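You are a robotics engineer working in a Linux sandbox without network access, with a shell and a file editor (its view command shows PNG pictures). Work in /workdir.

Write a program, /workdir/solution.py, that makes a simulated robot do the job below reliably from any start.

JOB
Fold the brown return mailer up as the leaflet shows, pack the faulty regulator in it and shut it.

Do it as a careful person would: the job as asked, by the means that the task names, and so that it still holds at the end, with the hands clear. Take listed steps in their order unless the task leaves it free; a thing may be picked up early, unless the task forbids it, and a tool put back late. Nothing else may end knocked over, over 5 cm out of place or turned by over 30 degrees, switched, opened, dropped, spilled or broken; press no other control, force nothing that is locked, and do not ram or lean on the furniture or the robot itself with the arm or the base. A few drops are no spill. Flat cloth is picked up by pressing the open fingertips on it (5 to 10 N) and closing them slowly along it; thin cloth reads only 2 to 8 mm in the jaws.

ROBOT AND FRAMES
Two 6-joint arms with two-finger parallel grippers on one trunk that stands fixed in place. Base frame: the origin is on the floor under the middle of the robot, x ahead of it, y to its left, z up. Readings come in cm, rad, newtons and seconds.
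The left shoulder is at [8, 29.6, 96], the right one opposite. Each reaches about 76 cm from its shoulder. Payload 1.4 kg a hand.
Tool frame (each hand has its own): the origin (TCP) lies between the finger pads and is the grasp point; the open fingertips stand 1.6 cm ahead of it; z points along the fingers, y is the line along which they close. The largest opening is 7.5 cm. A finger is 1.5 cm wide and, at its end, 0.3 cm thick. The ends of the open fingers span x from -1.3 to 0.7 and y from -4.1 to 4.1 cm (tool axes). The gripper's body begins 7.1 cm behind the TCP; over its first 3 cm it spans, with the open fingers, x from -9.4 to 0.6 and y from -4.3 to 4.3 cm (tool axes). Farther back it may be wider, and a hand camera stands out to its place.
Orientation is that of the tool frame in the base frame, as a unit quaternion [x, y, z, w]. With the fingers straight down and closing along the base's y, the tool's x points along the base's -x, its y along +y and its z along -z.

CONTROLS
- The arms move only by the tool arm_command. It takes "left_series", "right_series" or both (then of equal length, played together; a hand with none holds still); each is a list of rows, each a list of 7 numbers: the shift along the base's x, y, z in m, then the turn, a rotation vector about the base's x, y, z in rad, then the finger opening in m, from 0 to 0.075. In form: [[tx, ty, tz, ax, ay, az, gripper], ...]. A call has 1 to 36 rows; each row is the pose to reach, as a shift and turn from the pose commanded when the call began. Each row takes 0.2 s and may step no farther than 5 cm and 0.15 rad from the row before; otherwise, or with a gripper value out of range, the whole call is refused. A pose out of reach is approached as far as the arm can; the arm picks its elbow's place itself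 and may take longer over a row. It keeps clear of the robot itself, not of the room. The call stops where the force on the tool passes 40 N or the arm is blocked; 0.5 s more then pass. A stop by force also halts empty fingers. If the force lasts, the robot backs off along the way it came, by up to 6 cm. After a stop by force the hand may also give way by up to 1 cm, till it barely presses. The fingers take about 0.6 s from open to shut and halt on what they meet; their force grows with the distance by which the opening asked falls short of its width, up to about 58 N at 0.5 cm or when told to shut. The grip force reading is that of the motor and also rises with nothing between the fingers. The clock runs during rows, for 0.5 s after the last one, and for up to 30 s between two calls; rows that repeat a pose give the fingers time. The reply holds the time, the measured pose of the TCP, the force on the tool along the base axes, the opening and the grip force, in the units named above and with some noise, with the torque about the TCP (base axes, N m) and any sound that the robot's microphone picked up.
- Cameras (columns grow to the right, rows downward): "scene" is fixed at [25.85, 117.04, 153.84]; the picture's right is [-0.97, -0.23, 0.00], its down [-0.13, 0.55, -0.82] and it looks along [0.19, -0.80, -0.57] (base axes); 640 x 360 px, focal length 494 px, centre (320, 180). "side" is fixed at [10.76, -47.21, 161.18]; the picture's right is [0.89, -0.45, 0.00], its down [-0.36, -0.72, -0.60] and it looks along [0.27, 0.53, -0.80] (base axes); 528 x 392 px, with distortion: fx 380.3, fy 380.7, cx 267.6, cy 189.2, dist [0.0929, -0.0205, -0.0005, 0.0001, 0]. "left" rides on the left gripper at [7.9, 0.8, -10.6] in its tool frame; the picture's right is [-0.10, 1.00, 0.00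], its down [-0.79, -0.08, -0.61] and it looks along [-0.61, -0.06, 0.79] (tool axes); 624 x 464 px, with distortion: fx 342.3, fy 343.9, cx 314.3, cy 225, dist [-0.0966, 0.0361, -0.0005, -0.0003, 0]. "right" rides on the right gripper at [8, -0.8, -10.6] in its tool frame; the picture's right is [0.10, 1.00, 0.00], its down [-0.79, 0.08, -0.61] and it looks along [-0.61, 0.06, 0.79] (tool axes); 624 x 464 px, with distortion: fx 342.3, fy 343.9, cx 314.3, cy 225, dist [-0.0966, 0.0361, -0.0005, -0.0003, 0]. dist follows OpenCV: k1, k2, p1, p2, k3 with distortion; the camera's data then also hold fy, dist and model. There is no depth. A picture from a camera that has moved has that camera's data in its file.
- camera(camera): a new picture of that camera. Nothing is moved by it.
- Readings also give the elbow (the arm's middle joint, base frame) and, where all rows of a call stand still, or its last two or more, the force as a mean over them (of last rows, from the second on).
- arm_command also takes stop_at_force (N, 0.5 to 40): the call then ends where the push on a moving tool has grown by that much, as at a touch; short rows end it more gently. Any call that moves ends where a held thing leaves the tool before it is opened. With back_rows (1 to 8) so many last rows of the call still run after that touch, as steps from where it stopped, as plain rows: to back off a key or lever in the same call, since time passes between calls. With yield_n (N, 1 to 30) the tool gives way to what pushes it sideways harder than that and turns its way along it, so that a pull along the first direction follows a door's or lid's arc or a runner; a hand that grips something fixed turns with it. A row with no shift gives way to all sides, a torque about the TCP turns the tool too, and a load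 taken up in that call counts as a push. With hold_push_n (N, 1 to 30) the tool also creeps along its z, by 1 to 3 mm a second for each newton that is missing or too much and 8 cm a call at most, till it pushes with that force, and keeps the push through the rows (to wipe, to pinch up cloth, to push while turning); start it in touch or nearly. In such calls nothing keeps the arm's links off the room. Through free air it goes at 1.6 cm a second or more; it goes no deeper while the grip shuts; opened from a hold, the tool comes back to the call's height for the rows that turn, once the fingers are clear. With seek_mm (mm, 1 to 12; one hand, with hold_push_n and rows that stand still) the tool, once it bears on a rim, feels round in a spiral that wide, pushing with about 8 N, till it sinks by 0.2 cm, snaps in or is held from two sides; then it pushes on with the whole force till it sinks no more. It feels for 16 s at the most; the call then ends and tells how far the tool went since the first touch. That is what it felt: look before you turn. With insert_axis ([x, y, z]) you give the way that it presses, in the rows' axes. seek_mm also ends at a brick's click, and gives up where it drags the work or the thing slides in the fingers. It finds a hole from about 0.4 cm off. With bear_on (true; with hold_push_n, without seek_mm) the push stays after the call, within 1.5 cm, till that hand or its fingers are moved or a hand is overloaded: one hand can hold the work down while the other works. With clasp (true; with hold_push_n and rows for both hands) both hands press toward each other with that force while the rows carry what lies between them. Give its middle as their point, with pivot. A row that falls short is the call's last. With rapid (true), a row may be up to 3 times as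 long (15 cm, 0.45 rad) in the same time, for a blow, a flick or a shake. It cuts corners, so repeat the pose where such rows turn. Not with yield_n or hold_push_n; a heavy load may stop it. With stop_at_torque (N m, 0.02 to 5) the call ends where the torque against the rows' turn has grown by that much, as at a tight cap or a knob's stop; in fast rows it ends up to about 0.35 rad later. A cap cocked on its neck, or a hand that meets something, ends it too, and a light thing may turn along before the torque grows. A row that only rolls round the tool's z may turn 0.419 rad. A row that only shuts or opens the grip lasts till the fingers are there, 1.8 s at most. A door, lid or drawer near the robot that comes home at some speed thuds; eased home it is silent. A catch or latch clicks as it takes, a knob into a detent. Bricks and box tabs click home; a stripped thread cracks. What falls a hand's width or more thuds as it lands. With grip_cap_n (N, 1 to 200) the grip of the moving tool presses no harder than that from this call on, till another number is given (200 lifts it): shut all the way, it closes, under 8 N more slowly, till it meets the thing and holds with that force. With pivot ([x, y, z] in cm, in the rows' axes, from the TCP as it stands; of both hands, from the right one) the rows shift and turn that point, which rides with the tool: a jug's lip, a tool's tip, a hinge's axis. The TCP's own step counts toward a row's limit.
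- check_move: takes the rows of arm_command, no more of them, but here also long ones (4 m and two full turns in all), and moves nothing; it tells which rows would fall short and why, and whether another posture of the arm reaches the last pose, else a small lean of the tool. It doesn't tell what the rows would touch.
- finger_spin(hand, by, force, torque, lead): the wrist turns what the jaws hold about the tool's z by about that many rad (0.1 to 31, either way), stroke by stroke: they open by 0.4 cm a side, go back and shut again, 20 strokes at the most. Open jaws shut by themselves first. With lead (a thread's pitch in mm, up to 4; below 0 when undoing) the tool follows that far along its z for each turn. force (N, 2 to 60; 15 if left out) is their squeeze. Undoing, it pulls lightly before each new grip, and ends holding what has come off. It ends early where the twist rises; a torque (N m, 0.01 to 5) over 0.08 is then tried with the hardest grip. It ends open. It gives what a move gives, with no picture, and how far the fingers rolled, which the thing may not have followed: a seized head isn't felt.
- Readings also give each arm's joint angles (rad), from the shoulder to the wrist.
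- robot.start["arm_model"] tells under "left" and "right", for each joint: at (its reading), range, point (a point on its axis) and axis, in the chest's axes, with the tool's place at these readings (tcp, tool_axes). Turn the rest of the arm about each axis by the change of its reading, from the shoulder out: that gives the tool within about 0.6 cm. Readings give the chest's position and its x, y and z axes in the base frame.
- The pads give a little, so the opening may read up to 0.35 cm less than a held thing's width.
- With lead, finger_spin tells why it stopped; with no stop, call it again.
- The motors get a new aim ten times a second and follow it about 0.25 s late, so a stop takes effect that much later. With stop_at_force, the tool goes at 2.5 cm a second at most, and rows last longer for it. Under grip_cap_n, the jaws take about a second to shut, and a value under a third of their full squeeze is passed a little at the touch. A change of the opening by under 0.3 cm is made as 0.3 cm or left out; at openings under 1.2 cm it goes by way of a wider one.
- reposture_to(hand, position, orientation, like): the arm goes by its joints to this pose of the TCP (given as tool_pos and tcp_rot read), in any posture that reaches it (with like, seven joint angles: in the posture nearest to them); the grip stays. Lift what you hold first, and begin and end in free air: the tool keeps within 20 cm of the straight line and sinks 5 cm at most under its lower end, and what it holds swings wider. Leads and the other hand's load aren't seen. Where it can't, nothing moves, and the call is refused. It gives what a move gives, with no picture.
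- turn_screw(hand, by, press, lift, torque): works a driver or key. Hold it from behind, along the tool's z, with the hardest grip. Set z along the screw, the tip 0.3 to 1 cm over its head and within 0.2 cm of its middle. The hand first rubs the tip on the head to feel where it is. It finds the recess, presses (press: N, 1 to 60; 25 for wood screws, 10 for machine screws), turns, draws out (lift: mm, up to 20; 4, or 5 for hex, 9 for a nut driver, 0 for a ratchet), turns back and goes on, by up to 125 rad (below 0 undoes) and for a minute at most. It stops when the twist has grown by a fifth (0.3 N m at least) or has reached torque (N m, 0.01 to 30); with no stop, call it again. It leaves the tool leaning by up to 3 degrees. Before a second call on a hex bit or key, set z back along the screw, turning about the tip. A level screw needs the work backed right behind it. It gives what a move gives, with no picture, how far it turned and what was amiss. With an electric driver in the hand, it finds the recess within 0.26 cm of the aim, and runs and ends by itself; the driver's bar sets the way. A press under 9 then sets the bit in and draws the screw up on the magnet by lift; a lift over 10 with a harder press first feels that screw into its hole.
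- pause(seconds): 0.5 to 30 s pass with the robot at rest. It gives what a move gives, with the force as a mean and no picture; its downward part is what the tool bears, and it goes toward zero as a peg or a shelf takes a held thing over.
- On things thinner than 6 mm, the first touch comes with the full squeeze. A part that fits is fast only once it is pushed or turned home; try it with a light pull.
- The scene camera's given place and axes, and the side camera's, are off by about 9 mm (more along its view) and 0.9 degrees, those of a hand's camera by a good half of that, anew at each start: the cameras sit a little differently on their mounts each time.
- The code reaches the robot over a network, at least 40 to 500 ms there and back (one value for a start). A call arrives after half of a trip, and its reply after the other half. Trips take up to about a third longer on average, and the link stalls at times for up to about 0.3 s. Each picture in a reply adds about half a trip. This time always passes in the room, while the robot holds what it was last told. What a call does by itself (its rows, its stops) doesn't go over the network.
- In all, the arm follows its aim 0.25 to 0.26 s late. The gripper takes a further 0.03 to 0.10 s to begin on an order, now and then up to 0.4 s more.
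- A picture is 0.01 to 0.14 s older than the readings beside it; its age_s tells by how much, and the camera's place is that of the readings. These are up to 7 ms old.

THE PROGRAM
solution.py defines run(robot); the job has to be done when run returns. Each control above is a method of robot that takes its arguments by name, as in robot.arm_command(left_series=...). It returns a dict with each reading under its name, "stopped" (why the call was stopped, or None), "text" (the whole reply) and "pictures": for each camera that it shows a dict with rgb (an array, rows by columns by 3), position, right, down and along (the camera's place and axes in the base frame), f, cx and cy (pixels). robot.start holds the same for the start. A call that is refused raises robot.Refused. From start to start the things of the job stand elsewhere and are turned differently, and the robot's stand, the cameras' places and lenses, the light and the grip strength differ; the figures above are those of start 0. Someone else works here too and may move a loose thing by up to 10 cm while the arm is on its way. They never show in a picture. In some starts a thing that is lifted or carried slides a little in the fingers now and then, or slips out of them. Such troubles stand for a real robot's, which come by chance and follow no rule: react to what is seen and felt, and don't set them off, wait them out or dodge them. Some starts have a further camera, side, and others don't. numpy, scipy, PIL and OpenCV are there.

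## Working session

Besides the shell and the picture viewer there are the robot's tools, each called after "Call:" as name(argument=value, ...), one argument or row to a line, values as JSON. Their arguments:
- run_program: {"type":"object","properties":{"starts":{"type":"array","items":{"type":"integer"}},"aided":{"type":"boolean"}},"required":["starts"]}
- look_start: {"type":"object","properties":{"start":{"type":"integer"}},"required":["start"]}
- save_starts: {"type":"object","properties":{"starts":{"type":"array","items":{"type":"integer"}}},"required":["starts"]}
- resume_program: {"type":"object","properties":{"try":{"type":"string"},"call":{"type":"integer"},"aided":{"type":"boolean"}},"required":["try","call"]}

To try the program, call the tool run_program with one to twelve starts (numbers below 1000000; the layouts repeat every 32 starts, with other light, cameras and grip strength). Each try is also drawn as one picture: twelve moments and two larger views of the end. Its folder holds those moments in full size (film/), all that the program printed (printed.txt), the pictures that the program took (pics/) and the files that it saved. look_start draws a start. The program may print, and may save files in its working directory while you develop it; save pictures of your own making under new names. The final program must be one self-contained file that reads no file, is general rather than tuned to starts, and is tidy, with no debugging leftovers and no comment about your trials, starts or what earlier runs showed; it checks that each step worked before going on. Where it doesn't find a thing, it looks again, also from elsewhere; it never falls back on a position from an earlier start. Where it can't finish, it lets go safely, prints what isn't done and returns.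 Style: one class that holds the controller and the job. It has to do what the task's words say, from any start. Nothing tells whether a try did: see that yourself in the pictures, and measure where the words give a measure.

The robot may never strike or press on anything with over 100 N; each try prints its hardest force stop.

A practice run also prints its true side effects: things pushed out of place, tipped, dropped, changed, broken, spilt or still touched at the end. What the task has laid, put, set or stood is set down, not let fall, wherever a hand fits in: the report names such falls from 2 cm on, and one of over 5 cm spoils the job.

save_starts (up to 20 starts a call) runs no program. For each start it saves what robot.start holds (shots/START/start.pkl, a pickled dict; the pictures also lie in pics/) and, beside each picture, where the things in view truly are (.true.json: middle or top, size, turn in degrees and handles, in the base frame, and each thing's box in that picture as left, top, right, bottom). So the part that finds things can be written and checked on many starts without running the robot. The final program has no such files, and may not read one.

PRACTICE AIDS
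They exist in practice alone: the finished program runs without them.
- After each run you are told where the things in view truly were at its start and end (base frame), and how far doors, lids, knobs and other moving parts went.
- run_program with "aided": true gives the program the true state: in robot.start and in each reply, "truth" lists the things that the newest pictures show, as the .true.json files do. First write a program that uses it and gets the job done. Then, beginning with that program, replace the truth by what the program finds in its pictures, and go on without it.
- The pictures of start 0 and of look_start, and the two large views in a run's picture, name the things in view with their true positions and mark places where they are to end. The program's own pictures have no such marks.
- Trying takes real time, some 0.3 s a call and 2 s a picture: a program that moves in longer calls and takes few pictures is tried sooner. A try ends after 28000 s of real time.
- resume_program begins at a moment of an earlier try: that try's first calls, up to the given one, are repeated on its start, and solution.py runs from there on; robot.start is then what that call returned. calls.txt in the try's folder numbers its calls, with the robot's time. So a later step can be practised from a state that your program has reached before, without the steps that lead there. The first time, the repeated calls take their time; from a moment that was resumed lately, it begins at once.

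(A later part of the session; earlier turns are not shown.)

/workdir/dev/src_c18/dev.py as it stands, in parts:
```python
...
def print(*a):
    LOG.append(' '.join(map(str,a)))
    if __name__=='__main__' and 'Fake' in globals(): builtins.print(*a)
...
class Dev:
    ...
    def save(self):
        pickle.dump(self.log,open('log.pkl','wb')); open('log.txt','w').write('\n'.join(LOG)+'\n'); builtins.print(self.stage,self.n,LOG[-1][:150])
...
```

```bash
cd /workdir; sed -n 668,746p src/job.py
```

```text
        self.wait(10)
        self.peek(hand)  # DEV
        self.lift_off(hand)

    # ---- packing

    def regulator_in_mailer(self):
        x, y, turn = change_of(self.x[STAND], self.regulator)
        return np.r_[vec(x, y) @ rotv(self.x[5] * UP)[:2, :2], wrap(2 * deg(turn)) / 2]

    def packed(self):
        return (np.abs(self.regulator_in_mailer() - (0, 0.4, 0)) < (1.8, 1.9, 35)).all()

    def regulator_grips(self, hand):
        """Poses for taking the regulator across its round body and for setting it down, chosen for their reach and room."""
        def grips(turned, skew, twist, pitch):
            return (Pose(vec(*self.regulator[:2], TABLE + 1.3), down(deg(self.regulator[2]) + turned + skew, pitch), 7.5),
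                    Pose(vec(0, -0.3, 1.17), down(180 + skew - twist, pitch)))

        def rating(choice):
            take, put = grips(*choice)
            poses = [take, backed_off(take, 8), *self.placed([put, shifted(put, 0, -1, 6.5)])]
            q, margin = self.inverse(hand, np.array([p.place - p.turn @ TIP for p in poses]), np.array([p.turn for p in poses]))
            gaps = [self.clearance(hand, *where).min()
                    for where in ((q[2:], 6.5, FINGER_ENDS), (q, 6.5, WHOLE_HAND), (q[:2], 7.5, FINGERS))]
            reach = np.interp(margin.min(), [-1, 0.14, 0.3], [-2.3, 0, 0.02])
            return reach + np.minimum(gaps, (1, 3, 3)) @ (0.15, 0.06, 0.06) - 0.004 * choice[2]
        return grips(*max(lattice([0, 180], [-25, -12, 0, 12, 25], [0, 10, 20], [20, 30, 40]), key=rating))

    def pack(self, hand='right'):
        self.withdraw()
        self.overview(hand)
        self.find_regulator()
        if self.packed():
            return
        unmoved = False
        for _ in range(3):
            (take, put), aimed = self.regulator_grips(hand), self.regulator[:2]
            self.travel(hand, self.plan(hand, [backed_off(take, 8)], None, True)[0])
            found = self.find_label(self.picture(hand))
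            print('   label', found, self.regulator)  # DEV
            if unmoved or found is not None and np.linalg.norm(found[:2] - aimed) < 1.2:
                break
            self.find_regulator()
            unmoved = np.linalg.norm(self.regulator[:2] - aimed) < 1
        else:
            raise Hitch('the regulator keeps moving')
        del self.obstacles['regulator']
        over = shifted(put, 0, -1, 6.5)
        outside = [over._replace(place=vec(17, -1.3, height)) for height in (4.3, 7.7)] + [over]
        inside = (np.abs(self.regulator_in_mailer()[:2]) < (9, 5.6)).all()
        poses = [backed_off(take, 3), take, shifted(take, 0, 0, 1 if inside else 3)._replace(opening=0)]
        poses += self.placed(([] if inside else outside) + [shifted(put, 0, 0, 2), put._replace(push=-4 * UP), over])
        near, at, *way, laid, clear = self.plan(hand, poses, None, True)
        self.move(hand, near, at, at, step=1.5)
        self.move(hand, *[(None, None, 0)] * 4)
        print('   grip', self.reply[hand + '_width'])  # DEV
        if not 4.5 < self.reply[hand + '_width'] < 5.6:
            raise Hitch('the fingers did not take the regulator by its body')
        self.move(hand, *way, carrying=True, step=2.5, turn=0.1)
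        self.peek(hand)  # DEV
        self.move(hand, laid, laid, step=0.6, carrying=True)
        p, R = self.read(hand)
        self.move(hand, *[(p, R, 6.6)] * 4, (p + 2 * UP, R, 6.6), (*clear[:2], 6.6), step=1.5)
        self.regulator = self.x[STAND]
        self.find_regulator()
        del self.obstacles['regulator']

    # ---- the lid

    def flap_grip(self, side, name, point, pitch, a, out=0.0, opening=0.0):
        """One of the lid's flaps between the fingers, which come from the side."""
        s, (R, t) = SIDE[side], self.panel(name, **{name: a})
        turn = R @ self.panel(name, back=90, lid=0, **{name: 0})[0].T @ down(90 + s * 90, pitch)
        return backed_off(Pose(R @ (s * point[0], point[1], 0) + t, turn, opening), out)

    def fold_tuck(self, side='R', turned=84):
        """Turn the flap in a pinch as far as the wrist goes, then press it on with the outer finger."""
        hand, s, peak = WORKER[side], SIDE[side], 122 + 4 * self.attempt
```

```bash
cd /workdir; sed -n 746,775p src/job.py; echo ......; sed -n 296,420p src/see.py
```

```text
        hand, s, peak = WORKER[side], SIDE[side], 122 + 4 * self.attempt

        def grip(*where):
            return self.flap_grip(side, 'tuck', (4.5, 24.7), 80, *where)

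        def press(a, opening=3.2, force=0.0):
            R, t = self.panel('tuck', tuck=a)
            return Pose(R @ (s * 5.5, 24.8, -CARD / 2) + t, grip(turned).turn, opening, vec(0.7, -s * opening / 2, 0.6), force * R[:, 2])

        def poses():
            rest = min(self.angle('tuck'), turned)
            way = [grip(rest, out, opening) for out, opening in ((8, 4), (4, 4), (0, 4), (0, 0), (0, 0), (0, 0))]
            way += [grip(a)._replace(push=vec(0, 2, -2)) for a in np.linspace(rest + 8, turned, 8)]
            way += [press(turned + 2 * opening, opening, 8) for opening in np.linspace(1.2, 3.2, 5)]
            way += [press(a, force=8) for a in np.linspace(turned + 12, peak, 6)]
            return way + [press(108, force=5), press(90, force=3), press(60), backed_off(press(60), 6)]
        self.hold_front(other_hand(hand), 45)
        way = self.approach(hand, poses, 'lid', True)
        self.move(hand, *way[:5], step=2)
        self.check_pinch(hand)
        self.move(hand, *way[5:-4], step=2)
        self.insist(hand, *self.placed([press(peak)]))
        self.wait(8)
        self.peek(hand)  # DEV
        self.move(hand, *way[-4:], step=2)
        self.overview(hand, (0, 3, 12), tuck=68, lid=self.angle('lid'))

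    def start_wing(self, side, peak=72):
        hand, name = WORKER[side], 'wing' + side

......
        before, begin = (self.x.copy(), self.P.copy()), self.x.copy()
        begin[STAND] += change_of(self.x[STAND], stand)
        if guesses:
            begin[STAND] = self.fit(pic, begin)[0][STAND]
        for name, guess in guesses.items():
            begin[crease(name)] = self.scan(pic, begin, name, guess)
            self.expect(crease(name), begin[crease(name)], rad(5))
        x, information = self.fit(pic, begin)
        self.surprise = (x - self.x) @ np.linalg.solve(self.P, x - self.x)  # DEV
        if (x - self.x) @ np.linalg.solve(self.P, x - self.x) > 40:
            self.expect(STAND, begin[STAND], (1.5, 1.5, rad(4)))
            x, information = self.fit(pic, begin)
        (right, wrong), edges = self.overlap(pic, x), self.edges_found(pic, x, 2)
        share = ((edges > 0.3).sum() + 5) / (len(edges) + 7)
        self.seen = right, wrong, 100 * share, len(edges)  # DEV
        good = share > (0.42 if wrong < 40 + 0.2 * right else 0.53) and right >= least and wrong < 80 + right
        self.x, self.P = before
        return share * good, x, np.linalg.inv(information)

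    def update(self, pic, guesses, reach=0, swing=0, touched=True):
        """Take in a hand's picture, first searching so far around; the guesses are for creases that have just been worked."""
        self.moved_on(pic['camera'])
        if touched:
            self.loosen(STAND, vec(0.3, 0.3, rad(1)))
            self.unsettle(1)
        for name in self.fixed:
            self.expect(crease(name), rad(90), rad(1))
        for name, guess in guesses.items():
            self.expect(crease(name), rad(guess), rad(20))
        share, x, P = (0, None, None) if reach else self.track(pic, guesses, self.x[STAND])
        if share < 0.62:
            stand, score = self.search(pic, self.x[STAND], reach or 12, swing or 32)
            self.found = stand * (1, 1, 57.3), score  # DEV
            if score > (0.3 if swing > 90 else 0.1):
                seen = self.seen, self.surprise  # DEV
                other = self.track(pic, guesses, stand, 150)
                if other[0] <= share + 0.08: self.seen, self.surprise = seen if share else (self.seen, self.surprise)  # DEV
                if other[0] > share + 0.08:
                    share, x, P = other
        if share:
            self.x, self.P = x, P
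        return share > 0

    def picture(self, camera):
        """A picture is older than the readings beside it, so the arm comes to rest first."""
        self.wait(0.6)
        self.call('camera', camera=camera)
        return self.develop(camera, self.reply['pictures'][camera])

    def look(self, hand, **guesses):
        found = self.update(self.picture(hand), guesses)
        self.compare(hand, guesses)  # DEV
        if not found:
            raise Hitch('the mailer is not as expected')

    def look_from_afar(self, hand, target, distance=34, swing=0, pitch=8, roll=0):
        """Point a hand's camera at a place, as nearly from this side and distance as the arm can."""
        out = target[:2] - self.arm[hand]['point'][0, :2]
        changes = lattice([0, -20, 20, -40, 40], np.arange(0, 50, 7), [0, -15, 15], [0, -5, 5, 10])
        views = changes[np.argsort(np.linalg.norm(changes / (2, 1, 1, 0.4), axis=1))] + (swing, pitch, roll, distance)
        R = np.array([down(deg(np.arctan2(out[1], out[0])) + view[0], *view[1:3]) for view in views])
        p = target - R @ CAMERA - views[:, 3:] * (R @ SIGHT)
        q, margin = self.inverse(hand, p, R)
        usable = np.flatnonzero((margin > 0.2) & (self.clearance(hand, q, 7.5) > 3))
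        if not len(usable):
            raise Hitch('no place to look from')
        self.travel(hand, (*self.aim_for(hand, p[usable[0]], R[usable[0]], np.zeros(3), np.zeros(3)), 7.5))
        return self.picture(hand)

    def note_table_edge(self, pic):
        """Count for each x of EDGE_PLACES along how much of it the picture shows table ahead and something else behind."""
        spots = lattice(EDGE_PLACES, np.arange(-36, 56), [TABLE]).reshape(len(EDGE_PLACES), -1, 3)
        table = np.clip((0.25 - pic['brown']) / 0.1, -1, 1) * (1 - pic['hidden'])
        ahead, behind = (sample(table, project(pic, self.view(pic)[0], spots + (shift, 0, 0))) for shift in (1, -1))
        clear = inland((spots[..., :2] - self.x[:2]) @ rotv(self.x[5] * UP)[:2, :2]) == 0
        self.edge_votes += (np.maximum(np.minimum(ahead, -behind), 0) * clear).sum(1)
        if self.tray is None and self.edge_votes.max() > 5:
            self.edge = EDGE_PLACES[np.convolve(self.edge_votes, [1, 2, 3, 2, 1], 'same').argmax()]

    def find_label(self, pic):
        """The regulator's middle and the way of its axis, by the red label on its top; None if that doesn't show."""
        red, green, blue = np.moveaxis(np.log(cv2.GaussianBlur(pic['rgb'].astype(np.float32), (0, 0), 1) + 6), -1, 0)
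        mask = cv2.morphologyEx((red + blue - 2 * green > 0.25).astype(np.uint8), cv2.MORPH_CLOSE, np.ones((5, 5), np.uint8))
        _, labels, stats, _ = cv2.connectedComponentsWithStats(mask)
        view = self.view(pic)[0]
        for i in 1 + np.argsort(-stats[1:, 4])[:8]:
            rays = rays_of(pic, view, np.argwhere(labels == i)[:, ::-1])
            spots = view[1][:2] + rays[:, :2] * (LABEL_HEIGHT - view[1][2]) / np.minimum(rays[:, 2:], -1e-3)
            middle, (variances, axes) = spots.mean(0), np.linalg.eigh(np.cov(spots.T, bias=True))
            width, length = np.sqrt(12 * np.maximum(variances, 0))
            self.label = width, length  # DEV
            if self.edge < middle[0] < self.edge + 48 and abs(middle[1]) < 55 and 0.7 < width < 2 and 1.5 < length < 3.2:
                return np.r_[middle, np.arctan2(axes[1, 1], axes[0, 1])]
        return None
```

```bash
cd /workdir; cat > /tmp/m176.py <<'E'
from PIL import Image, ImageDraw
names=['351_right','356_right','359_right','362_right','365_right','373_right','376_right','381_left','385_left','389_left','393_left','406_left']
W,H=416,309
im=Image.new('RGB',(W*4,H*3))
for i,n in enumerate(names):
    p=Image.open(f'/workdir/runs/151_start176/pics/{n}.png').convert('RGB').resize((W,H))
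    ImageDraw.Draw(p).text((5,5),n,fill='yellow')
    im.paste(p,(i%4*W,i//4*H))
im.save('/tmp/m176.png')
E
python3 /tmp/m176.py
```

```text
(no output)
```

View /tmp/m176.png

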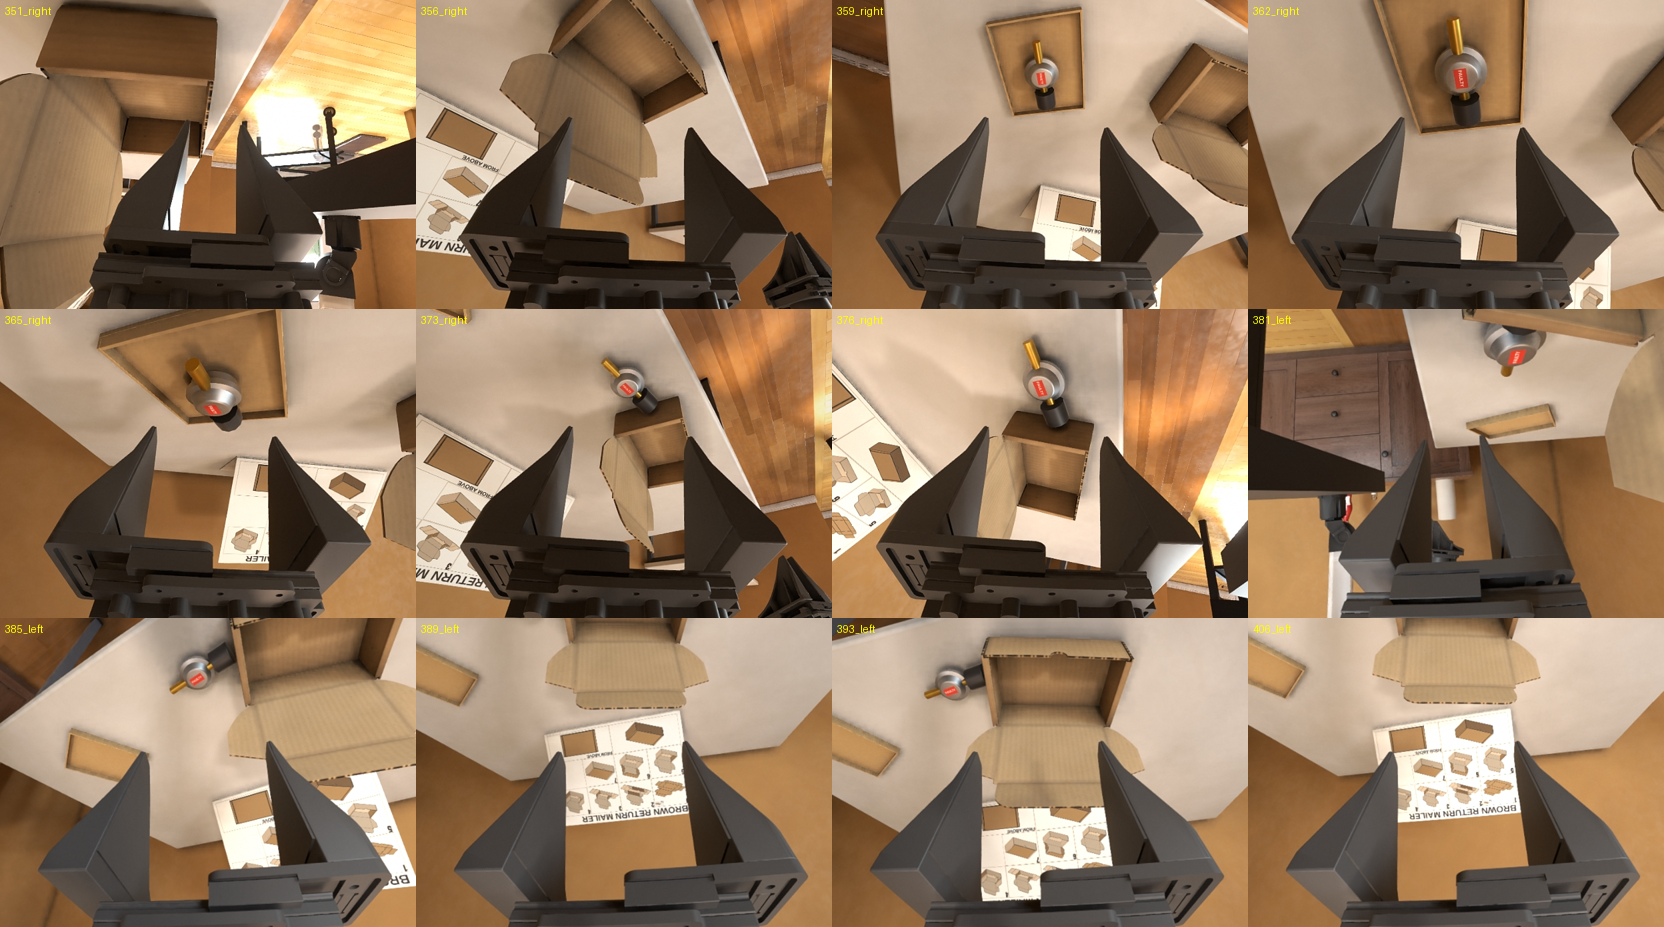

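```bash
cd /workdir; cat dev/probe.py; grep -n "def move" -A62 src/arm.py; grep -n "def wait" -A12 src/arm.py
```

```text
def run(robot):
    print('\n'.join(l for l in robot.start['text'].splitlines() if not any(k in l for k in ('chest', 'allow', 'elbow'))))
    for cam in ('scene', 'left', 'right'):
        r = robot.camera(camera=cam)
        if cam == 'scene':
            for t in r.get('truth', []):
                if t['name'] in ('brown return mailer', 'brown return mailer lid', 'brown return mailer tuck flap'):
                    print(t['name'][13:], t['centre'], t.get('yaw'), t.get('now'))
237:    def move(self, hand, *way, **options):
238-        self.go({hand: way}, **options)
239-
240-    def insist(self, hand, pose, most=1.5):
241-        """Make up for what the soft joints give under load, by no more than so far."""
242-        begin = self.aim[hand][0]
243-        for _ in range(3):
244-            p, R = self.tool(hand)
245-            miss = pose.place - p - R @ pose.point
246-            if np.linalg.norm(miss) < 0.15:
247-                return
248-            shift = self.aim[hand][0] + miss - begin
249-            self.move(hand, (begin + shift * min(1, most / np.linalg.norm(shift)), None, None))
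250-
251-    def travel(self, hand, target, **options):
252-        """Go to the target round whatever is in the way. After a stop, the commanded pose is named anew there."""
253-        p, R, opening = target
254-        opening = self.opening[hand] if opening is None else opening
255-        stations, way = self.route(hand, self.inverse(hand, p, R)[0] + self.x[OFFSET[hand]], max(opening, self.opening[hand])), []
256-        for a, b in zip(stations, stations[1:]):
257-            fine = [self.forward(hand, q)[:2] for q in np.linspace(a, b, 12)]
258-            need = max(max(np.linalg.norm(u[0] - v[0]) / 4, np.linalg.norm(logr(u[1] @ v[1].T)) / 0.125) for u, v in zip(fine, fine[1:]))
259-            way += [(*self.forward(hand, q)[:2], None) for q in np.linspace(a, b, int(11 * need) + 2)[1:]]
260-        way = [(p1, R1, None if i < 2 else opening) for i, (p1, R1, _) in enumerate(way[:-1])] + [(p, R, opening)]
261-        self.move(hand, *way, step=4.5, turn=0.14, **options)
262-        if hand in self.adrift:
263-            self.call('reposture_to', hand=hand, position=p.tolist(), orientation=Rotation.from_matrix(R).as_quat().tolist(),
264-                      like=self.reply[hand + '_joint angles'])
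265-            self.adrift.remove(hand)
266-            self.restate()  # DEV
189:    def wait(self, seconds):
190-        self.call('pause', seconds=seconds)
191-
192-    def rows(self, hand, way, step, turn):
193-        """The way in short steps, shorter where the elbow has to hurry, resting at the corners, which the trailing arm would cut."""
194-        (p0, R0), g0, rows, pace = self.aim[hand], self.opening[hand], [], np.zeros(3)
195-        for p1, R1, g1 in way:
196-            p1, R1, g1 = p0 if p1 is None else p1, R0 if R1 is None else R1, g0 if g1 is None else g1
197-            swing = logr(R1 @ R0.T)
198-            crook = abs(self.inverse(hand, p1, R1)[0][2] - self.inverse(hand, p0, R0)[0][2])
199-            count = int(np.ceil(max(1, np.linalg.norm(p1 - p0) / step, 20 * crook / step, np.linalg.norm(swing) / turn)))
200-            before, pace = pace, (p1 - p0) / count
201-            speeds = np.linalg.norm([before, pace], axis=1)
```

```bash
cd /workdir; sed -n 160,188p src/arm.py; sed -n 201,236p src/arm.py; cat > solution.py <<'E'
def run(robot):
    print('\n'.join(l for l in robot.start['text'].splitlines() if not any(k in l for k in ('chest', 'allow', 'elbow', 'left_'))))
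    for cam in ('scene', 'side', 'right'):
        r = robot.camera(camera=cam)
        for t in r.get('truth', []):
            if t['name'] in ('brown return mailer', 'faulty regulator'):
                print(cam, t['name'][-9:], t['centre'], t.get('yaw'), t.get('now'))
E
```

```text
        random, scale = self.random, np.array([45, 45, 30, 15, 15, 8.])
        stations = start + random.uniform(-0.1, 1.1, (160, 1)).clip(0, 1) * (goal - start)
        stations += random.uniform(0.15, 1, (160, 1)) * random.normal((0, -0.4, 0.1, -0.2, 0, 0), (.3, .3, .3, .35, .3, .2), (160, 6))
        stations = np.clip(stations, low + (0.1, 0.1, 0.5, 0.1, 0.1, 0.1), high - 0.1)
        stations = np.vstack([start, goal, stations[self.clearance(hand, stations, opening) > margin][:60]])
        length = np.linalg.norm((stations[:, None] - stations) * scale, axis=-1) + 3
        tight, cost, checked = self.clearance(hand, stations[:2], opening), length.copy(), set()
        while True:
            came_from = dijkstra(cost, indices=1, return_predecessors=True)[1]
            path = [0]
            while path[-1] != 1:
                path.append(came_from[path[-1]])
            fresh = {(min(a, b), max(a, b)) for a, b in zip(path, path[1:])} - checked
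            if not fresh or len(checked) > 400:
                return stations[path]
            for a, b in fresh:
                postures = np.linspace(stations[a], stations[b], int(length[a, b] / 1.5) + 2)
                from_ends = np.linalg.norm((postures[:, None] - stations[:2]) * scale, axis=-1)
                wanted = np.minimum(margin, (tight - 0.3 + 0.15 * from_ends).min(1))
                cost[a, b] = cost[b, a] = length[a, b] + 30 * np.maximum(wanted - self.clearance(hand, postures, opening), 0).sum()
            checked |= fresh

    # ---- motion

    def call(self, control, **arguments):
        self.reply = {**self.reply, **getattr(self.robot, control)(**arguments)}
        self.clicks += sum(line.count('click') for line in self.reply['text'].splitlines() if line.startswith('heard'))
        self.note(control, arguments)  # DEV

            speeds = np.linalg.norm([before, pace], axis=1)
            if speeds.min() > 0.5 and before @ pace < 0.75 * speeds.prod():
                rows += [(p0, R0, g0)] * 2
            rows += [(p0 + (p1 - p0) * s, rotv(swing * s) @ R0, g0 + (g1 - g0) * s) for s in np.arange(1, count + 1) / count]
            p0, R0, g0 = p1, R1, g1
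        return rows

    def go(self, ways, step=3.0, turn=0.13, carrying=False, **options):
        """Lead each hand through its list of (place, turn, opening); card that slips off a finger is no reason to stop."""
        series = {hand: self.rows(hand, way, step, turn) for hand, way in ways.items()}
        count = max(map(len, series.values()))
        series = {hand: [rows[int(np.ceil((i + 1) * len(rows) / count)) - 1] for i in range(count)] for hand, rows in series.items()}
        for first in range(0, count, 36):
            call = {}
            for hand, rows in series.items():
                p0, R0 = self.aim[hand]
                call[hand + '_series'] = [[*((p - p0) / 100).tolist(), *logr(R @ R0.T).tolist(), float(np.clip(g, 0, 7.5)) / 100]
                                          for p, R, g in rows[first:first + 36]]
            self.call('arm_command', **call, **options)
            stopped = self.reply['stopped'] or ''
            short = stopped or 'out of reach' in self.reply['text']
            wanted = {hand: series[hand][first:] if hand in series else [(*self.aim[hand], self.opening[hand])] for hand in HANDS}
            for hand in HANDS:
                if hand in series and not short:
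                    p, R, self.opening[hand] = wanted[hand][:36][-1]
                    self.aim[hand] = p, R
                elif hand in series or stopped:
                    self.aim[hand], self.opening[hand] = self.read(hand), self.reply[hand + '_width']
                    self.adrift.add(hand)
            self.restate()  # DEV
            if 'left the tool' in stopped and not carrying:
                row = int(re.search(r'row (\d+)', stopped)[1])
                return self.go({hand: way[row:] or way[-1:] for hand, way in wanted.items()}, step + 0.1, turn + 0.005, **options)
            if short:
                raise Hitch(stopped or 'a hand fell short of its aim')
```

Call:
resume_program(
  try="151_start176",
  call=285,
  aided=true,
)

```text
start 176: the program ran to its end; ended at 774 s after 3 calls; force stops 0; side effects: rp mailer front is still touched; rp mailer left inner is still touched; picture: runs/152_start176/film.png
truly, at the start (base frame, cm): brown return mailer middle [53.6, 27.3, 74.1], turned 164.0 degrees; faulty regulator middle [50.9, -16.2, 76.0], turned 31.0 degrees; brown return mailer inside top [53.5, 26.9, 74.3], turned 164.0 degrees; brown return mailer right inner wall middle [36.3, 32.2, 74.1], turned to 0.0 degrees (shut 90.0, open 0.0); brown return mailer right wall top middle [39.1, 31.4, 74.1], turned to 0.0 degrees (shut 90.0, open 0.0); brown return mailer right back ear middle [40.3, 22.5, 74.1], turned to 0.0 degrees (shut 90.0, open 0.0); brown return mailer right outer wall middle [42.0, 30.6, 74.1], turned to -0.0 degrees (shut 90.0, open 0.0); brown return mailer right lid wing middle [39.4, 14.1, 74.1], turned to 0.0 degrees (shut 90.0, open 0.0); brown return mailer right front ear middle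 [44.7, 38.3, 74.1], turned to -0.0 degrees (shut 90.0, open 0.0); brown return mailer back wall middle [51.3, 19.3, 74.1], turned to -0.0 degrees (shut 90.0, open 0.0); brown return mailer lid middle [49.1, 11.5, 74.1], turned to -0.0 degrees (shut 90.0, open 0.0); brown return mailer front wall middle [55.8, 35.3, 74.1], turned to 0.0 degrees (shut 90.0, open 0.0); brown return mailer tuck flap middle [47.0, 4.0, 74.1], turned to -0.0 degrees (shut 90.0, open 0.0); brown return mailer left back ear middle [62.4, 16.4, 74.1], turned to 0.0 degrees (shut 90.0, open 0.0); brown return mailer left lid wing middle [58.9, 8.7, 74.1], turned to 0.0 degrees (shut 90.0, open 0.0); brown return mailer left outer wall middle [65.1, 24.1, 74.1], turned to -0.0 degrees (shut 90.0, open 0.0)
truly, at the end (base frame, cm): brown return mailer middle [42.3, 12.2, 74.1], turned -84.0 degrees; faulty regulator middle [50.9, -16.2, 76.0], turned 31.0 degrees; brown return mailer inside top [42.7, 12.2, 74.3], turned -84.0 degrees; brown return mailer left inner wall middle [40.5, 29.7, 76.2], turned to 5.0 degrees (shut 90.0, open 0.0); brown return mailer front wall middle [36.7, 11.6, 76.8], turned to 90.4 degrees (shut 90.0, open 0.0); brown return mailer right front ear middle [40.2, 2.9, 76.7], turned to 89.5 degrees (shut 90.0, open 0.0); brown return mailer left wall top middle [40.8, 27.0, 75.2], turned to 5.7 degrees (shut 90.0, open 0.0); brown return mailer right inner wall middle [43.3, 3.6, 76.8], turned to 86.1 degrees (shut 90.0, open 0.0); brown return mailer right wall top middle [43.3, 3.2, 79.4], turned to 93.1 degrees (shut 90.0, open 0.0); brown return mailer right outer wall middle [43.3, 2.9, 76.8], turned to 89.5 degrees (shut 90.0, open 0.0); brown return mailer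 left outer wall middle [41.1, 24.0, 74.6], turned to 10.2 degrees (shut 90.0, open 0.0); brown return mailer right back ear middle [46.5, 3.5, 76.7], turned to 89.5 degrees (shut 90.0, open 0.0); brown return mailer left front ear middle [38.3, 20.4, 76.7], turned to 98.9 degrees (shut 90.0, open 0.0); brown return mailer left back ear middle [44.6, 21.6, 76.7], turned to 86.6 degrees (shut 90.0, open 0.0); brown return mailer back wall middle [48.0, 12.8, 76.8], turned to 88.3 degrees (shut 90.0, open 0.0); brown return mailer lid middle [48.3, 12.8, 84.9], turned to 0.2 degrees (shut 90.0, open 0.0)
truly, parts that move: brown return mailer right inner wall turns from 90 (shut) to 0 (open) degrees: 0 at the start, 0 to 105.9 on the way, 86.1 at the end; brown return mailer right wall top turns from 90 (shut) to 0 (open) degrees: 0 at the start, -0.4 to 99.3 on the way, 93.1 at the end; brown return mailer right back ear turns from 90 (shut) to 0 (open) degrees: 0 at the start, -49.3 to 148 on the way, 89.5 at the end; brown return mailer right outer wall turns from 90 (shut) to 0 (open) degrees: -0 at the start, -0.1 to 90.5 on the way, 89.5 at the end; brown return mailer right lid wing turns from 90 (shut) to 0 (open) degrees: 0 at the start, 0 to 0.4 on the way, 0.3 at the end; brown return mailer right front ear turns from 90 (shut) to 0 (open) degrees: -0 at the start, -0 to 151.2 on the way, 89.5 at the end; brown return mailer back wall turns from 90 (shut) to 0 (open) degrees: -0 at the start, -0.1 to 151.9 on the way, 88.3 at the end; brown return mailer lid turns from 90 (shut) to 0 (open) degrees: -0 at the start, -9.8 to 16.7 on the way, 0.2 at the end
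clock: 773.1
right_tool_pos: [36.87, 8.09, 77.82]
right_tcp_rot: [0.718, -0.627, -0.217, -0.211]
right_contact_force: [-3.2, -7.1, 17.0]
right_moment: [0.56, 0.01, 0.11]
right_width: 0.22
right_grip_force: 59.6
right_joint angles: [0.801, 0.784, 0.0, 1.62, 0.302, 1.122, -0.803]
scene rn mailer [42.3, 12.1, 74.1] -84.0 None
scene regulator [50.9, -16.2, 76.0] 31.0 None
side rn mailer [42.3, 12.2, 74.1] -84.0 None
side regulator [50.9, -16.2, 76.0] 31.0 None
right rn mailer [42.3, 12.2, 74.1] -84.0 None
right regulator [50.9, -16.2, 76.0] 31.0 None
```

Call:
resume_program(
  try="151_start176",
  call=316,
  aided=true,
)

```text
start 176: the program ran to its end; ended at 868 s after 3 calls; force stops 0; side effects: rp regulator is still touched; picture: runs/153_start176/film.png
truly, at the start (base frame, cm): brown return mailer middle [53.6, 27.3, 74.1], turned 164.0 degrees; faulty regulator middle [50.9, -16.2, 76.0], turned 31.0 degrees; brown return mailer inside top [53.5, 26.9, 74.3], turned 164.0 degrees; brown return mailer right inner wall middle [36.3, 32.2, 74.1], turned to 0.0 degrees (shut 90.0, open 0.0); brown return mailer right wall top middle [39.1, 31.4, 74.1], turned to 0.0 degrees (shut 90.0, open 0.0); brown return mailer right back ear middle [40.3, 22.5, 74.1], turned to 0.0 degrees (shut 90.0, open 0.0); brown return mailer right outer wall middle [42.0, 30.6, 74.1], turned to -0.0 degrees (shut 90.0, open 0.0); brown return mailer right lid wing middle [39.4, 14.1, 74.1], turned to 0.0 degrees (shut 90.0, open 0.0); brown return mailer right front ear middle [44.7, 38.3, 74.1], turned to -0.0 degrees (shut 90.0, open 0.0); brown return mailer back wall middle [51.3, 19.3, 74.1], turned to -0.0 degrees (shut 90.0, open 0.0);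 brown return mailer lid middle [49.1, 11.5, 74.1], turned to -0.0 degrees (shut 90.0, open 0.0); brown return mailer front wall middle [55.8, 35.3, 74.1], turned to 0.0 degrees (shut 90.0, open 0.0); brown return mailer tuck flap middle [47.0, 4.0, 74.1], turned to -0.0 degrees (shut 90.0, open 0.0); brown return mailer left back ear middle [62.4, 16.4, 74.1], turned to 0.0 degrees (shut 90.0, open 0.0); brown return mailer left lid wing middle [58.9, 8.7, 74.1], turned to 0.0 degrees (shut 90.0, open 0.0); brown return mailer left outer wall middle [65.1, 24.1, 74.1], turned to -0.0 degrees (shut 90.0, open 0.0)
truly, at the end (base frame, cm): brown return mailer middle [42.3, 12.6, 74.1], turned -84.0 degrees; faulty regulator middle [50.9, -16.1, 76.0], turned 32.0 degrees; brown return mailer inside top [42.7, 12.7, 74.3], turned -84.0 degrees; regulator tray middle [50.5, -16.4, 74.7], turned 31.0 degrees; brown return mailer right wall top middle [43.3, 3.7, 79.4], turned to 92.9 degrees (shut 90.0, open 0.0); brown return mailer right lid wing middle [49.1, 3.2, 85.1], turned to 0.3 degrees (shut 90.0, open 0.0); brown return mailer right inner wall middle [43.2, 4.0, 76.8], turned to 86.3 degrees (shut 90.0, open 0.0); brown return mailer back wall middle [47.9, 13.3, 76.8], turned to 89.4 degrees (shut 90.0, open 0.0); brown return mailer lid middle [48.0, 13.3, 84.9], turned to 0.4 degrees (shut 90.0, open 0.0); brown return mailer front wall middle [36.7, 12.0, 76.8], turned to 89.8 degrees (shut 90.0, open 0.0); brown return mailer left lid wing middle [46.9, 23.3, 85.1], turned to 0.2 degrees (shut 90.0, open 0.0); brown return mailer tuck flap middle [47.1, 13.2, 92.6], turned to 21.8 degrees (shut 90.0, open 0.0); brown return mailer left wall top middle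 [41.3, 21.6, 79.4], turned to 92.7 degrees (shut 90.0, open 0.0); brown return mailer left front ear middle [38.1, 21.2, 76.7], turned to 89.7 degrees (shut 90.0, open 0.0); brown return mailer left outer wall middle [41.3, 21.9, 76.8], turned to 89.5 degrees (shut 90.0, open 0.0); brown return mailer left inner wall middle [41.3, 21.2, 76.8], turned to 86.5 degrees (shut 90.0, open 0.0)
truly, parts that move: brown return mailer right inner wall turns from 90 (shut) to 0 (open) degrees: 0 at the start, 0 to 86.3 on the way, 86.3 at the end; brown return mailer right wall top turns from 90 (shut) to 0 (open) degrees: 0 at the start, 0 to 93.1 on the way, 92.9 at the end; brown return mailer right back ear turns from 90 (shut) to 0 (open) degrees: 0 at the start, 0 to 0 on the way, 0 at the end; brown return mailer right outer wall turns from 90 (shut) to 0 (open) degrees: -0 at the start, -0 to 89.5 on the way, 89.5 at the end; brown return mailer right lid wing turns from 90 (shut) to 0 (open) degrees: 0 at the start, 0 to 0.3 on the way, 0.3 at the end; brown return mailer right front ear turns from 90 (shut) to 0 (open) degrees: -0 at the start, -0 to -0 on the way, -0 at the end; brown return mailer back wall turns from 90 (shut) to 0 (open) degrees: -0 at the start, -0 to 89.4 on the way, 89.4 at the end; brown return mailer lid turns from 90 (shut) to 0 (open) degrees: -0 at the start, -0 to 0.4 on the way, 0.4 at the end
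clock: 866.3
right_tool_pos: [49.53, -16.13, 77.44]
right_tcp_rot: [-0.061, 0.918, 0.018, 0.392]
right_contact_force: [-1.5, 0.3, 3.1]
right_mean force: [-2.51, -0.22, 2.3]
right_moment: [-0.06, 0.1, -0.03]
right_width: 5.08
right_grip_force: 60.0
right_joint angles: [0.358, 0.6, 0.0, 2.155, -0.405, 1.747, 0.15]
scene rn mailer [42.3, 12.6, 74.1] -84.0 None
side rn mailer [42.3, 12.6, 74.1] -84.0 None
side regulator [50.9, -16.1, 76.0] 32.0 None
right rn mailer [42.3, 12.6, 74.1] -84.0 None
right regulator [50.9, -16.1, 76.0] 32.0 None
```

Call:
resume_program(
  try="151_start176",
  call=317,
  aided=true,
)

```text
start 176: the program ran to its end; ended at 875 s after 3 calls; force stops 0; side effects: rp regulator is still touched; picture: runs/154_start176/film.png
truly, at the start (base frame, cm): brown return mailer middle [53.6, 27.3, 74.1], turned 164.0 degrees; faulty regulator middle [50.9, -16.2, 76.0], turned 31.0 degrees; brown return mailer inside top [53.5, 26.9, 74.3], turned 164.0 degrees; brown return mailer right inner wall middle [36.3, 32.2, 74.1], turned to 0.0 degrees (shut 90.0, open 0.0); brown return mailer right wall top middle [39.1, 31.4, 74.1], turned to 0.0 degrees (shut 90.0, open 0.0); brown return mailer right back ear middle [40.3, 22.5, 74.1], turned to 0.0 degrees (shut 90.0, open 0.0); brown return mailer right outer wall middle [42.0, 30.6, 74.1], turned to -0.0 degrees (shut 90.0, open 0.0); brown return mailer right lid wing middle [39.4, 14.1, 74.1], turned to 0.0 degrees (shut 90.0, open 0.0); brown return mailer right front ear middle [44.7, 38.3, 74.1], turned to -0.0 degrees (shut 90.0, open 0.0); brown return mailer back wall middle [51.3, 19.3, 74.1], turned to -0.0 degrees (shut 90.0, open 0.0); brown return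 mailer lid middle [49.1, 11.5, 74.1], turned to -0.0 degrees (shut 90.0, open 0.0); brown return mailer front wall middle [55.8, 35.3, 74.1], turned to 0.0 degrees (shut 90.0, open 0.0); brown return mailer tuck flap middle [47.0, 4.0, 74.1], turned to -0.0 degrees (shut 90.0, open 0.0); brown return mailer left back ear middle [62.4, 16.4, 74.1], turned to 0.0 degrees (shut 90.0, open 0.0); brown return mailer left lid wing middle [58.9, 8.7, 74.1], turned to 0.0 degrees (shut 90.0, open 0.0); brown return mailer left outer wall middle [65.1, 24.1, 74.1], turned to -0.0 degrees (shut 90.0, open 0.0)
truly, at the end (base frame, cm): brown return mailer middle [42.3, 12.6, 74.1], turned -84.0 degrees; faulty regulator middle [41.7, 12.4, 76.9], turned 95.0 degrees; brown return mailer front wall middle [36.7, 12.0, 76.8], turned to 89.8 degrees (shut 90.0, open 0.0); brown return mailer back wall middle [47.9, 13.3, 76.8], turned to 89.4 degrees (shut 90.0, open 0.0); brown return mailer right inner wall middle [43.2, 4.0, 76.8], turned to 86.3 degrees (shut 90.0, open 0.0); brown return mailer right wall top middle [43.3, 3.7, 79.4], turned to 92.9 degrees (shut 90.0, open 0.0); brown return mailer right outer wall middle [43.3, 3.3, 76.8], turned to 89.5 degrees (shut 90.0, open 0.0); brown return mailer lid middle [48.0, 13.3, 84.9], turned to 0.4 degrees (shut 90.0, open 0.0); brown return mailer left inner wall middle [41.3, 21.2, 76.8], turned to 86.5 degrees (shut 90.0, open 0.0); brown return mailer left wall top middle [41.3, 21.6, 79.4], turned to 92.7 degrees (shut 90.0, open 0.0); brown return mailer left outer wall middle [41.3, 21.9, 76.8], turned to 89.5 degrees (shut 90.0, open 0.0); brown return mailer left back ear middle [44.5, 21.9, 76.7], turned to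 89.5 degrees (shut 90.0, open 0.0); brown return mailer right lid wing middle [49.1, 3.2, 85.1], turned to 0.3 degrees (shut 90.0, open 0.0); brown return mailer left lid wing middle [46.9, 23.3, 85.1], turned to 0.2 degrees (shut 90.0, open 0.0); regulator tray middle [50.5, -16.4, 74.7], turned 31.0 degrees
truly, parts that move: brown return mailer right inner wall turns from 90 (shut) to 0 (open) degrees: 0 at the start, 0 to 86.3 on the way, 86.3 at the end; brown return mailer right wall top turns from 90 (shut) to 0 (open) degrees: 0 at the start, 0 to 92.9 on the way, 92.9 at the end; brown return mailer right back ear turns from 90 (shut) to 0 (open) degrees: 0 at the start, 0 to 0 on the way, 0 at the end; brown return mailer right outer wall turns from 90 (shut) to 0 (open) degrees: -0 at the start, -0 to 89.5 on the way, 89.5 at the end; brown return mailer right lid wing turns from 90 (shut) to 0 (open) degrees: 0 at the start, 0 to 0.3 on the way, 0.3 at the end; brown return mailer right front ear turns from 90 (shut) to 0 (open) degrees: -0 at the start, -0 to -0 on the way, -0 at the end; brown return mailer back wall turns from 90 (shut) to 0 (open) degrees: -0 at the start, -0 to 89.4 on the way, 89.4 at the end; brown return mailer lid turns from 90 (shut) to 0 (open) degrees: -0 at the start, -0 to 0.4 on the way, 0.4 at the end
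clock: 873.7
right_tool_pos: [41.3, 11.98, 78.81]
right_tcp_rot: [-0.544, 0.751, 0.205, 0.312]
right_contact_force: [-5.9, -4.9, 0.9]
right_moment: [-0.12, 0.06, -0.04]
right_width: 5.08
right_grip_force: 59.5
right_joint angles: [0.817, 0.827, 0.0, 1.597, -0.009, 1.304, -0.333]
scene rn mailer [42.3, 12.6, 74.1] -84.0 None
scene regulator [41.7, 12.4, 76.9] 95.0 None
side rn mailer [42.3, 12.6, 74.1] -84.0 None
side regulator [41.7, 12.4, 76.9] 95.0 None
right rn mailer [42.3, 12.6, 74.1] -84.0 None
right regulator [41.7, 12.4, 76.9] 95.0 None
```

Call:
resume_program(
  try="151_start176",
  call=319,
  aided=true,
)

```text
start 176: the program ran to its end; ended at 880 s after 3 calls; force stops 0; side effects: rp mailer flap is still touched; picture: runs/155_start176/film.png
truly, at the start (base frame, cm): brown return mailer middle [53.6, 27.3, 74.1], turned 164.0 degrees; faulty regulator middle [50.9, -16.2, 76.0], turned 31.0 degrees; brown return mailer inside top [53.5, 26.9, 74.3], turned 164.0 degrees; brown return mailer right inner wall middle [36.3, 32.2, 74.1], turned to 0.0 degrees (shut 90.0, open 0.0); brown return mailer right wall top middle [39.1, 31.4, 74.1], turned to 0.0 degrees (shut 90.0, open 0.0); brown return mailer right back ear middle [40.3, 22.5, 74.1], turned to 0.0 degrees (shut 90.0, open 0.0); brown return mailer right outer wall middle [42.0, 30.6, 74.1], turned to -0.0 degrees (shut 90.0, open 0.0); brown return mailer right lid wing middle [39.4, 14.1, 74.1], turned to 0.0 degrees (shut 90.0, open 0.0); brown return mailer right front ear middle [44.7, 38.3, 74.1], turned to -0.0 degrees (shut 90.0, open 0.0); brown return mailer back wall middle [51.3, 19.3, 74.1], turned to -0.0 degrees (shut 90.0, open 0.0);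 brown return mailer lid middle [49.1, 11.5, 74.1], turned to -0.0 degrees (shut 90.0, open 0.0); brown return mailer front wall middle [55.8, 35.3, 74.1], turned to 0.0 degrees (shut 90.0, open 0.0); brown return mailer tuck flap middle [47.0, 4.0, 74.1], turned to -0.0 degrees (shut 90.0, open 0.0); brown return mailer left back ear middle [62.4, 16.4, 74.1], turned to 0.0 degrees (shut 90.0, open 0.0); brown return mailer left lid wing middle [58.9, 8.7, 74.1], turned to 0.0 degrees (shut 90.0, open 0.0); brown return mailer left outer wall middle [65.1, 24.1, 74.1], turned to -0.0 degrees (shut 90.0, open 0.0)
truly, at the end (base frame, cm): brown return mailer middle [41.5, 12.8, 74.1], turned -83.0 degrees; faulty regulator middle [42.0, 13.0, 75.9], turned 95.0 degrees; brown return mailer inside top [41.9, 12.8, 74.3], turned -83.0 degrees; brown return mailer lid middle [47.6, 13.5, 84.9], turned to -2.4 degrees (shut 90.0, open 0.0); brown return mailer front wall middle [35.9, 12.1, 76.8], turned to 89.2 degrees (shut 90.0, open 0.0); brown return mailer right wall top middle [42.6, 3.8, 79.4], turned to 92.7 degrees (shut 90.0, open 0.0); brown return mailer back wall middle [47.2, 13.5, 76.8], turned to 89.0 degrees (shut 90.0, open 0.0); brown return mailer right inner wall middle [42.5, 4.2, 76.8], turned to 86.5 degrees (shut 90.0, open 0.0); brown return mailer right outer wall middle [42.6, 3.5, 76.8], turned to 89.5 degrees (shut 90.0, open 0.0); brown return mailer left wall top middle [40.5, 21.8, 79.4], turned to 92.5 degrees (shut 90.0, open 0.0); brown return mailer right lid wing middle [48.7, 3.4, 85.1], turned to 0.3 degrees (shut 90.0, open 0.0); brown return mailer left inner wall middle [40.5, 21.4, 76.8], turned to 86.7 degrees (shut 90.0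, open 0.0); brown return mailer tuck flap middle [47.2, 13.5, 92.6], turned to 21.8 degrees (shut 90.0, open 0.0); brown return mailer left front ear middle [37.3, 21.4, 76.7], turned to 89.5 degrees (shut 90.0, open 0.0); brown return mailer left outer wall middle [40.5, 22.1, 76.8], turned to 89.5 degrees (shut 90.0, open 0.0); brown return mailer left back ear middle [43.7, 22.1, 76.7], turned to 89.5 degrees (shut 90.0, open 0.0)
truly, parts that move: brown return mailer right inner wall turns from 90 (shut) to 0 (open) degrees: 0 at the start, 0 to 86.5 on the way, 86.5 at the end; brown return mailer right wall top turns from 90 (shut) to 0 (open) degrees: 0 at the start, 0 to 92.9 on the way, 92.7 at the end; brown return mailer right back ear turns from 90 (shut) to 0 (open) degrees: 0 at the start, 0 to 0 on the way, 0 at the end; brown return mailer right outer wall turns from 90 (shut) to 0 (open) degrees: -0 at the start, -0 to 89.5 on the way, 89.5 at the end; brown return mailer right lid wing turns from 90 (shut) to 0 (open) degrees: 0 at the start, 0 to 0.3 on the way, 0.3 at the end; brown return mailer right front ear turns from 90 (shut) to 0 (open) degrees: -0 at the start, -0 to -0 on the way, -0 at the end; brown return mailer back wall turns from 90 (shut) to 0 (open) degrees: -0 at the start, -0 to 89.5 on the way, 89 at the end; brown return mailer lid turns from 90 (shut) to 0 (open) degrees: -0 at the start, -2.4 to 0.4 on the way, -2.4 at the end
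clock: 878.4
right_tool_pos: [40.48, 12.35, 83.58]
right_tcp_rot: [-0.546, 0.743, 0.215, 0.322]
right_contact_force: [4.3, 4.8, -1.2]
right_moment: [-0.06, 0.07, 0.0]
right_width: 6.55
right_grip_force: 0.1
right_joint angles: [0.829, 0.71, 0.0, 1.609, 0.066, 1.295, -0.326]
scene rn mailer [41.5, 12.8, 74.1] -83.0 None
scene regulator [42.0, 13.0, 75.9] 95.0 None
side rn mailer [41.5, 12.8, 74.1] -83.0 None
side regulator [42.0, 13.0, 75.9] 95.0 None
right rn mailer [41.5, 12.8, 74.1] -83.0 None
right regulator [42.0, 13.0, 75.9] 95.0 None
```

Call:
resume_program(
  try="151_start176",
  call=320,
  aided=true,
)

```text
start 176: the program ran to its end; ended at 878 s after 3 calls; force stops 0; side effects: faulty regulator was let fall 2 cm into its place; picture: runs/156_start176/film.png
truly, at the start (base frame, cm): brown return mailer middle [53.6, 27.3, 74.1], turned 164.0 degrees; faulty regulator middle [50.9, -16.2, 76.0], turned 31.0 degrees; brown return mailer inside top [53.5, 26.9, 74.3], turned 164.0 degrees; brown return mailer right inner wall middle [36.3, 32.2, 74.1], turned to 0.0 degrees (shut 90.0, open 0.0); brown return mailer right wall top middle [39.1, 31.4, 74.1], turned to 0.0 degrees (shut 90.0, open 0.0); brown return mailer right back ear middle [40.3, 22.5, 74.1], turned to 0.0 degrees (shut 90.0, open 0.0); brown return mailer right outer wall middle [42.0, 30.6, 74.1], turned to -0.0 degrees (shut 90.0, open 0.0); brown return mailer right lid wing middle [39.4, 14.1, 74.1], turned to 0.0 degrees (shut 90.0, open 0.0); brown return mailer right front ear middle [44.7, 38.3, 74.1], turned to -0.0 degrees (shut 90.0, open 0.0); brown return mailer back wall middle [51.3, 19.3, 74.1], turned to -0.0 degrees (shut 90.0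, open 0.0); brown return mailer lid middle [49.1, 11.5, 74.1], turned to -0.0 degrees (shut 90.0, open 0.0); brown return mailer front wall middle [55.8, 35.3, 74.1], turned to 0.0 degrees (shut 90.0, open 0.0); brown return mailer tuck flap middle [47.0, 4.0, 74.1], turned to -0.0 degrees (shut 90.0, open 0.0); brown return mailer left back ear middle [62.4, 16.4, 74.1], turned to 0.0 degrees (shut 90.0, open 0.0); brown return mailer left lid wing middle [58.9, 8.7, 74.1], turned to 0.0 degrees (shut 90.0, open 0.0); brown return mailer left outer wall middle [65.1, 24.1, 74.1], turned to -0.0 degrees (shut 90.0, open 0.0)
truly, at the end (base frame, cm): brown return mailer middle [42.3, 12.6, 74.1], turned -84.0 degrees; faulty regulator middle [51.0, -16.2, 76.0], turned 67.0 degrees; brown return mailer inside top [42.7, 12.7, 74.3], turned -84.0 degrees; regulator tray middle [50.5, -16.3, 74.7], turned 31.0 degrees; brown return mailer right lid wing middle [49.1, 3.2, 85.1], turned to 0.3 degrees (shut 90.0, open 0.0); brown return mailer right wall top middle [43.3, 3.7, 79.4], turned to 92.9 degrees (shut 90.0, open 0.0); brown return mailer right outer wall middle [43.3, 3.3, 76.8], turned to 89.5 degrees (shut 90.0, open 0.0); brown return mailer right inner wall middle [43.2, 4.0, 76.8], turned to 86.3 degrees (shut 90.0, open 0.0); brown return mailer left lid wing middle [46.9, 23.3, 85.1], turned to 0.2 degrees (shut 90.0, open 0.0); brown return mailer tuck flap middle [47.1, 13.2, 92.6], turned to 21.8 degrees (shut 90.0, open 0.0); brown return mailer left wall top middle [41.3, 21.6, 79.4], turned to 92.7 degrees (shut 90.0, open 0.0); brown return mailer left outer wall middle [41.3, 21.9, 76.8], turned to 89.5 degrees (shut 90.0, open 0.0); brown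 return mailer lid middle [48.0, 13.3, 84.9], turned to 0.4 degrees (shut 90.0, open 0.0); brown return mailer front wall middle [36.7, 12.0, 76.8], turned to 89.8 degrees (shut 90.0, open 0.0); brown return mailer back wall middle [47.9, 13.3, 76.8], turned to 89.4 degrees (shut 90.0, open 0.0)
truly, parts that move: brown return mailer right inner wall turns from 90 (shut) to 0 (open) degrees: 0 at the start, 0 to 86.3 on the way, 86.3 at the end; brown return mailer right wall top turns from 90 (shut) to 0 (open) degrees: 0 at the start, 0 to 92.9 on the way, 92.9 at the end; brown return mailer right back ear turns from 90 (shut) to 0 (open) degrees: 0 at the start, 0 to 0 on the way, 0 at the end; brown return mailer right outer wall turns from 90 (shut) to 0 (open) degrees: -0 at the start, -0 to 89.5 on the way, 89.5 at the end; brown return mailer right lid wing turns from 90 (shut) to 0 (open) degrees: 0 at the start, 0 to 0.3 on the way, 0.3 at the end; brown return mailer right front ear turns from 90 (shut) to 0 (open) degrees: -0 at the start, -0 to -0 on the way, -0 at the end; brown return mailer back wall turns from 90 (shut) to 0 (open) degrees: -0 at the start, -0 to 89.4 on the way, 89.4 at the end; brown return mailer lid turns from 90 (shut) to 0 (open) degrees: -0 at the start, -0 to 0.4 on the way, 0.4 at the end
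clock: 876.4
right_tool_pos: [40.65, -18.68, 98.26]
right_tcp_rot: [-0.166, 0.954, -0.127, 0.212]
right_contact_force: [-0.2, 0.4, -1.8]
right_moment: [0.06, -0.03, 0.07]
right_width: 7.49
right_grip_force: 0.1
right_joint angles: [0.473, 0.19, 0.0, 1.641, 0.96, 1.936, 0.061]
scene rn mailer [42.3, 12.6, 74.1] -84.0 None
scene regulator [51.0, -16.2, 76.0] 67.0 None
side rn mailer [42.3, 12.6, 74.1] -84.0 None
side regulator [51.0, -16.2, 76.0] 67.0 None
right rn mailer [42.3, 12.6, 74.1] -84.0 None
right regulator [51.0, -16.2, 76.0] 67.0 None
```

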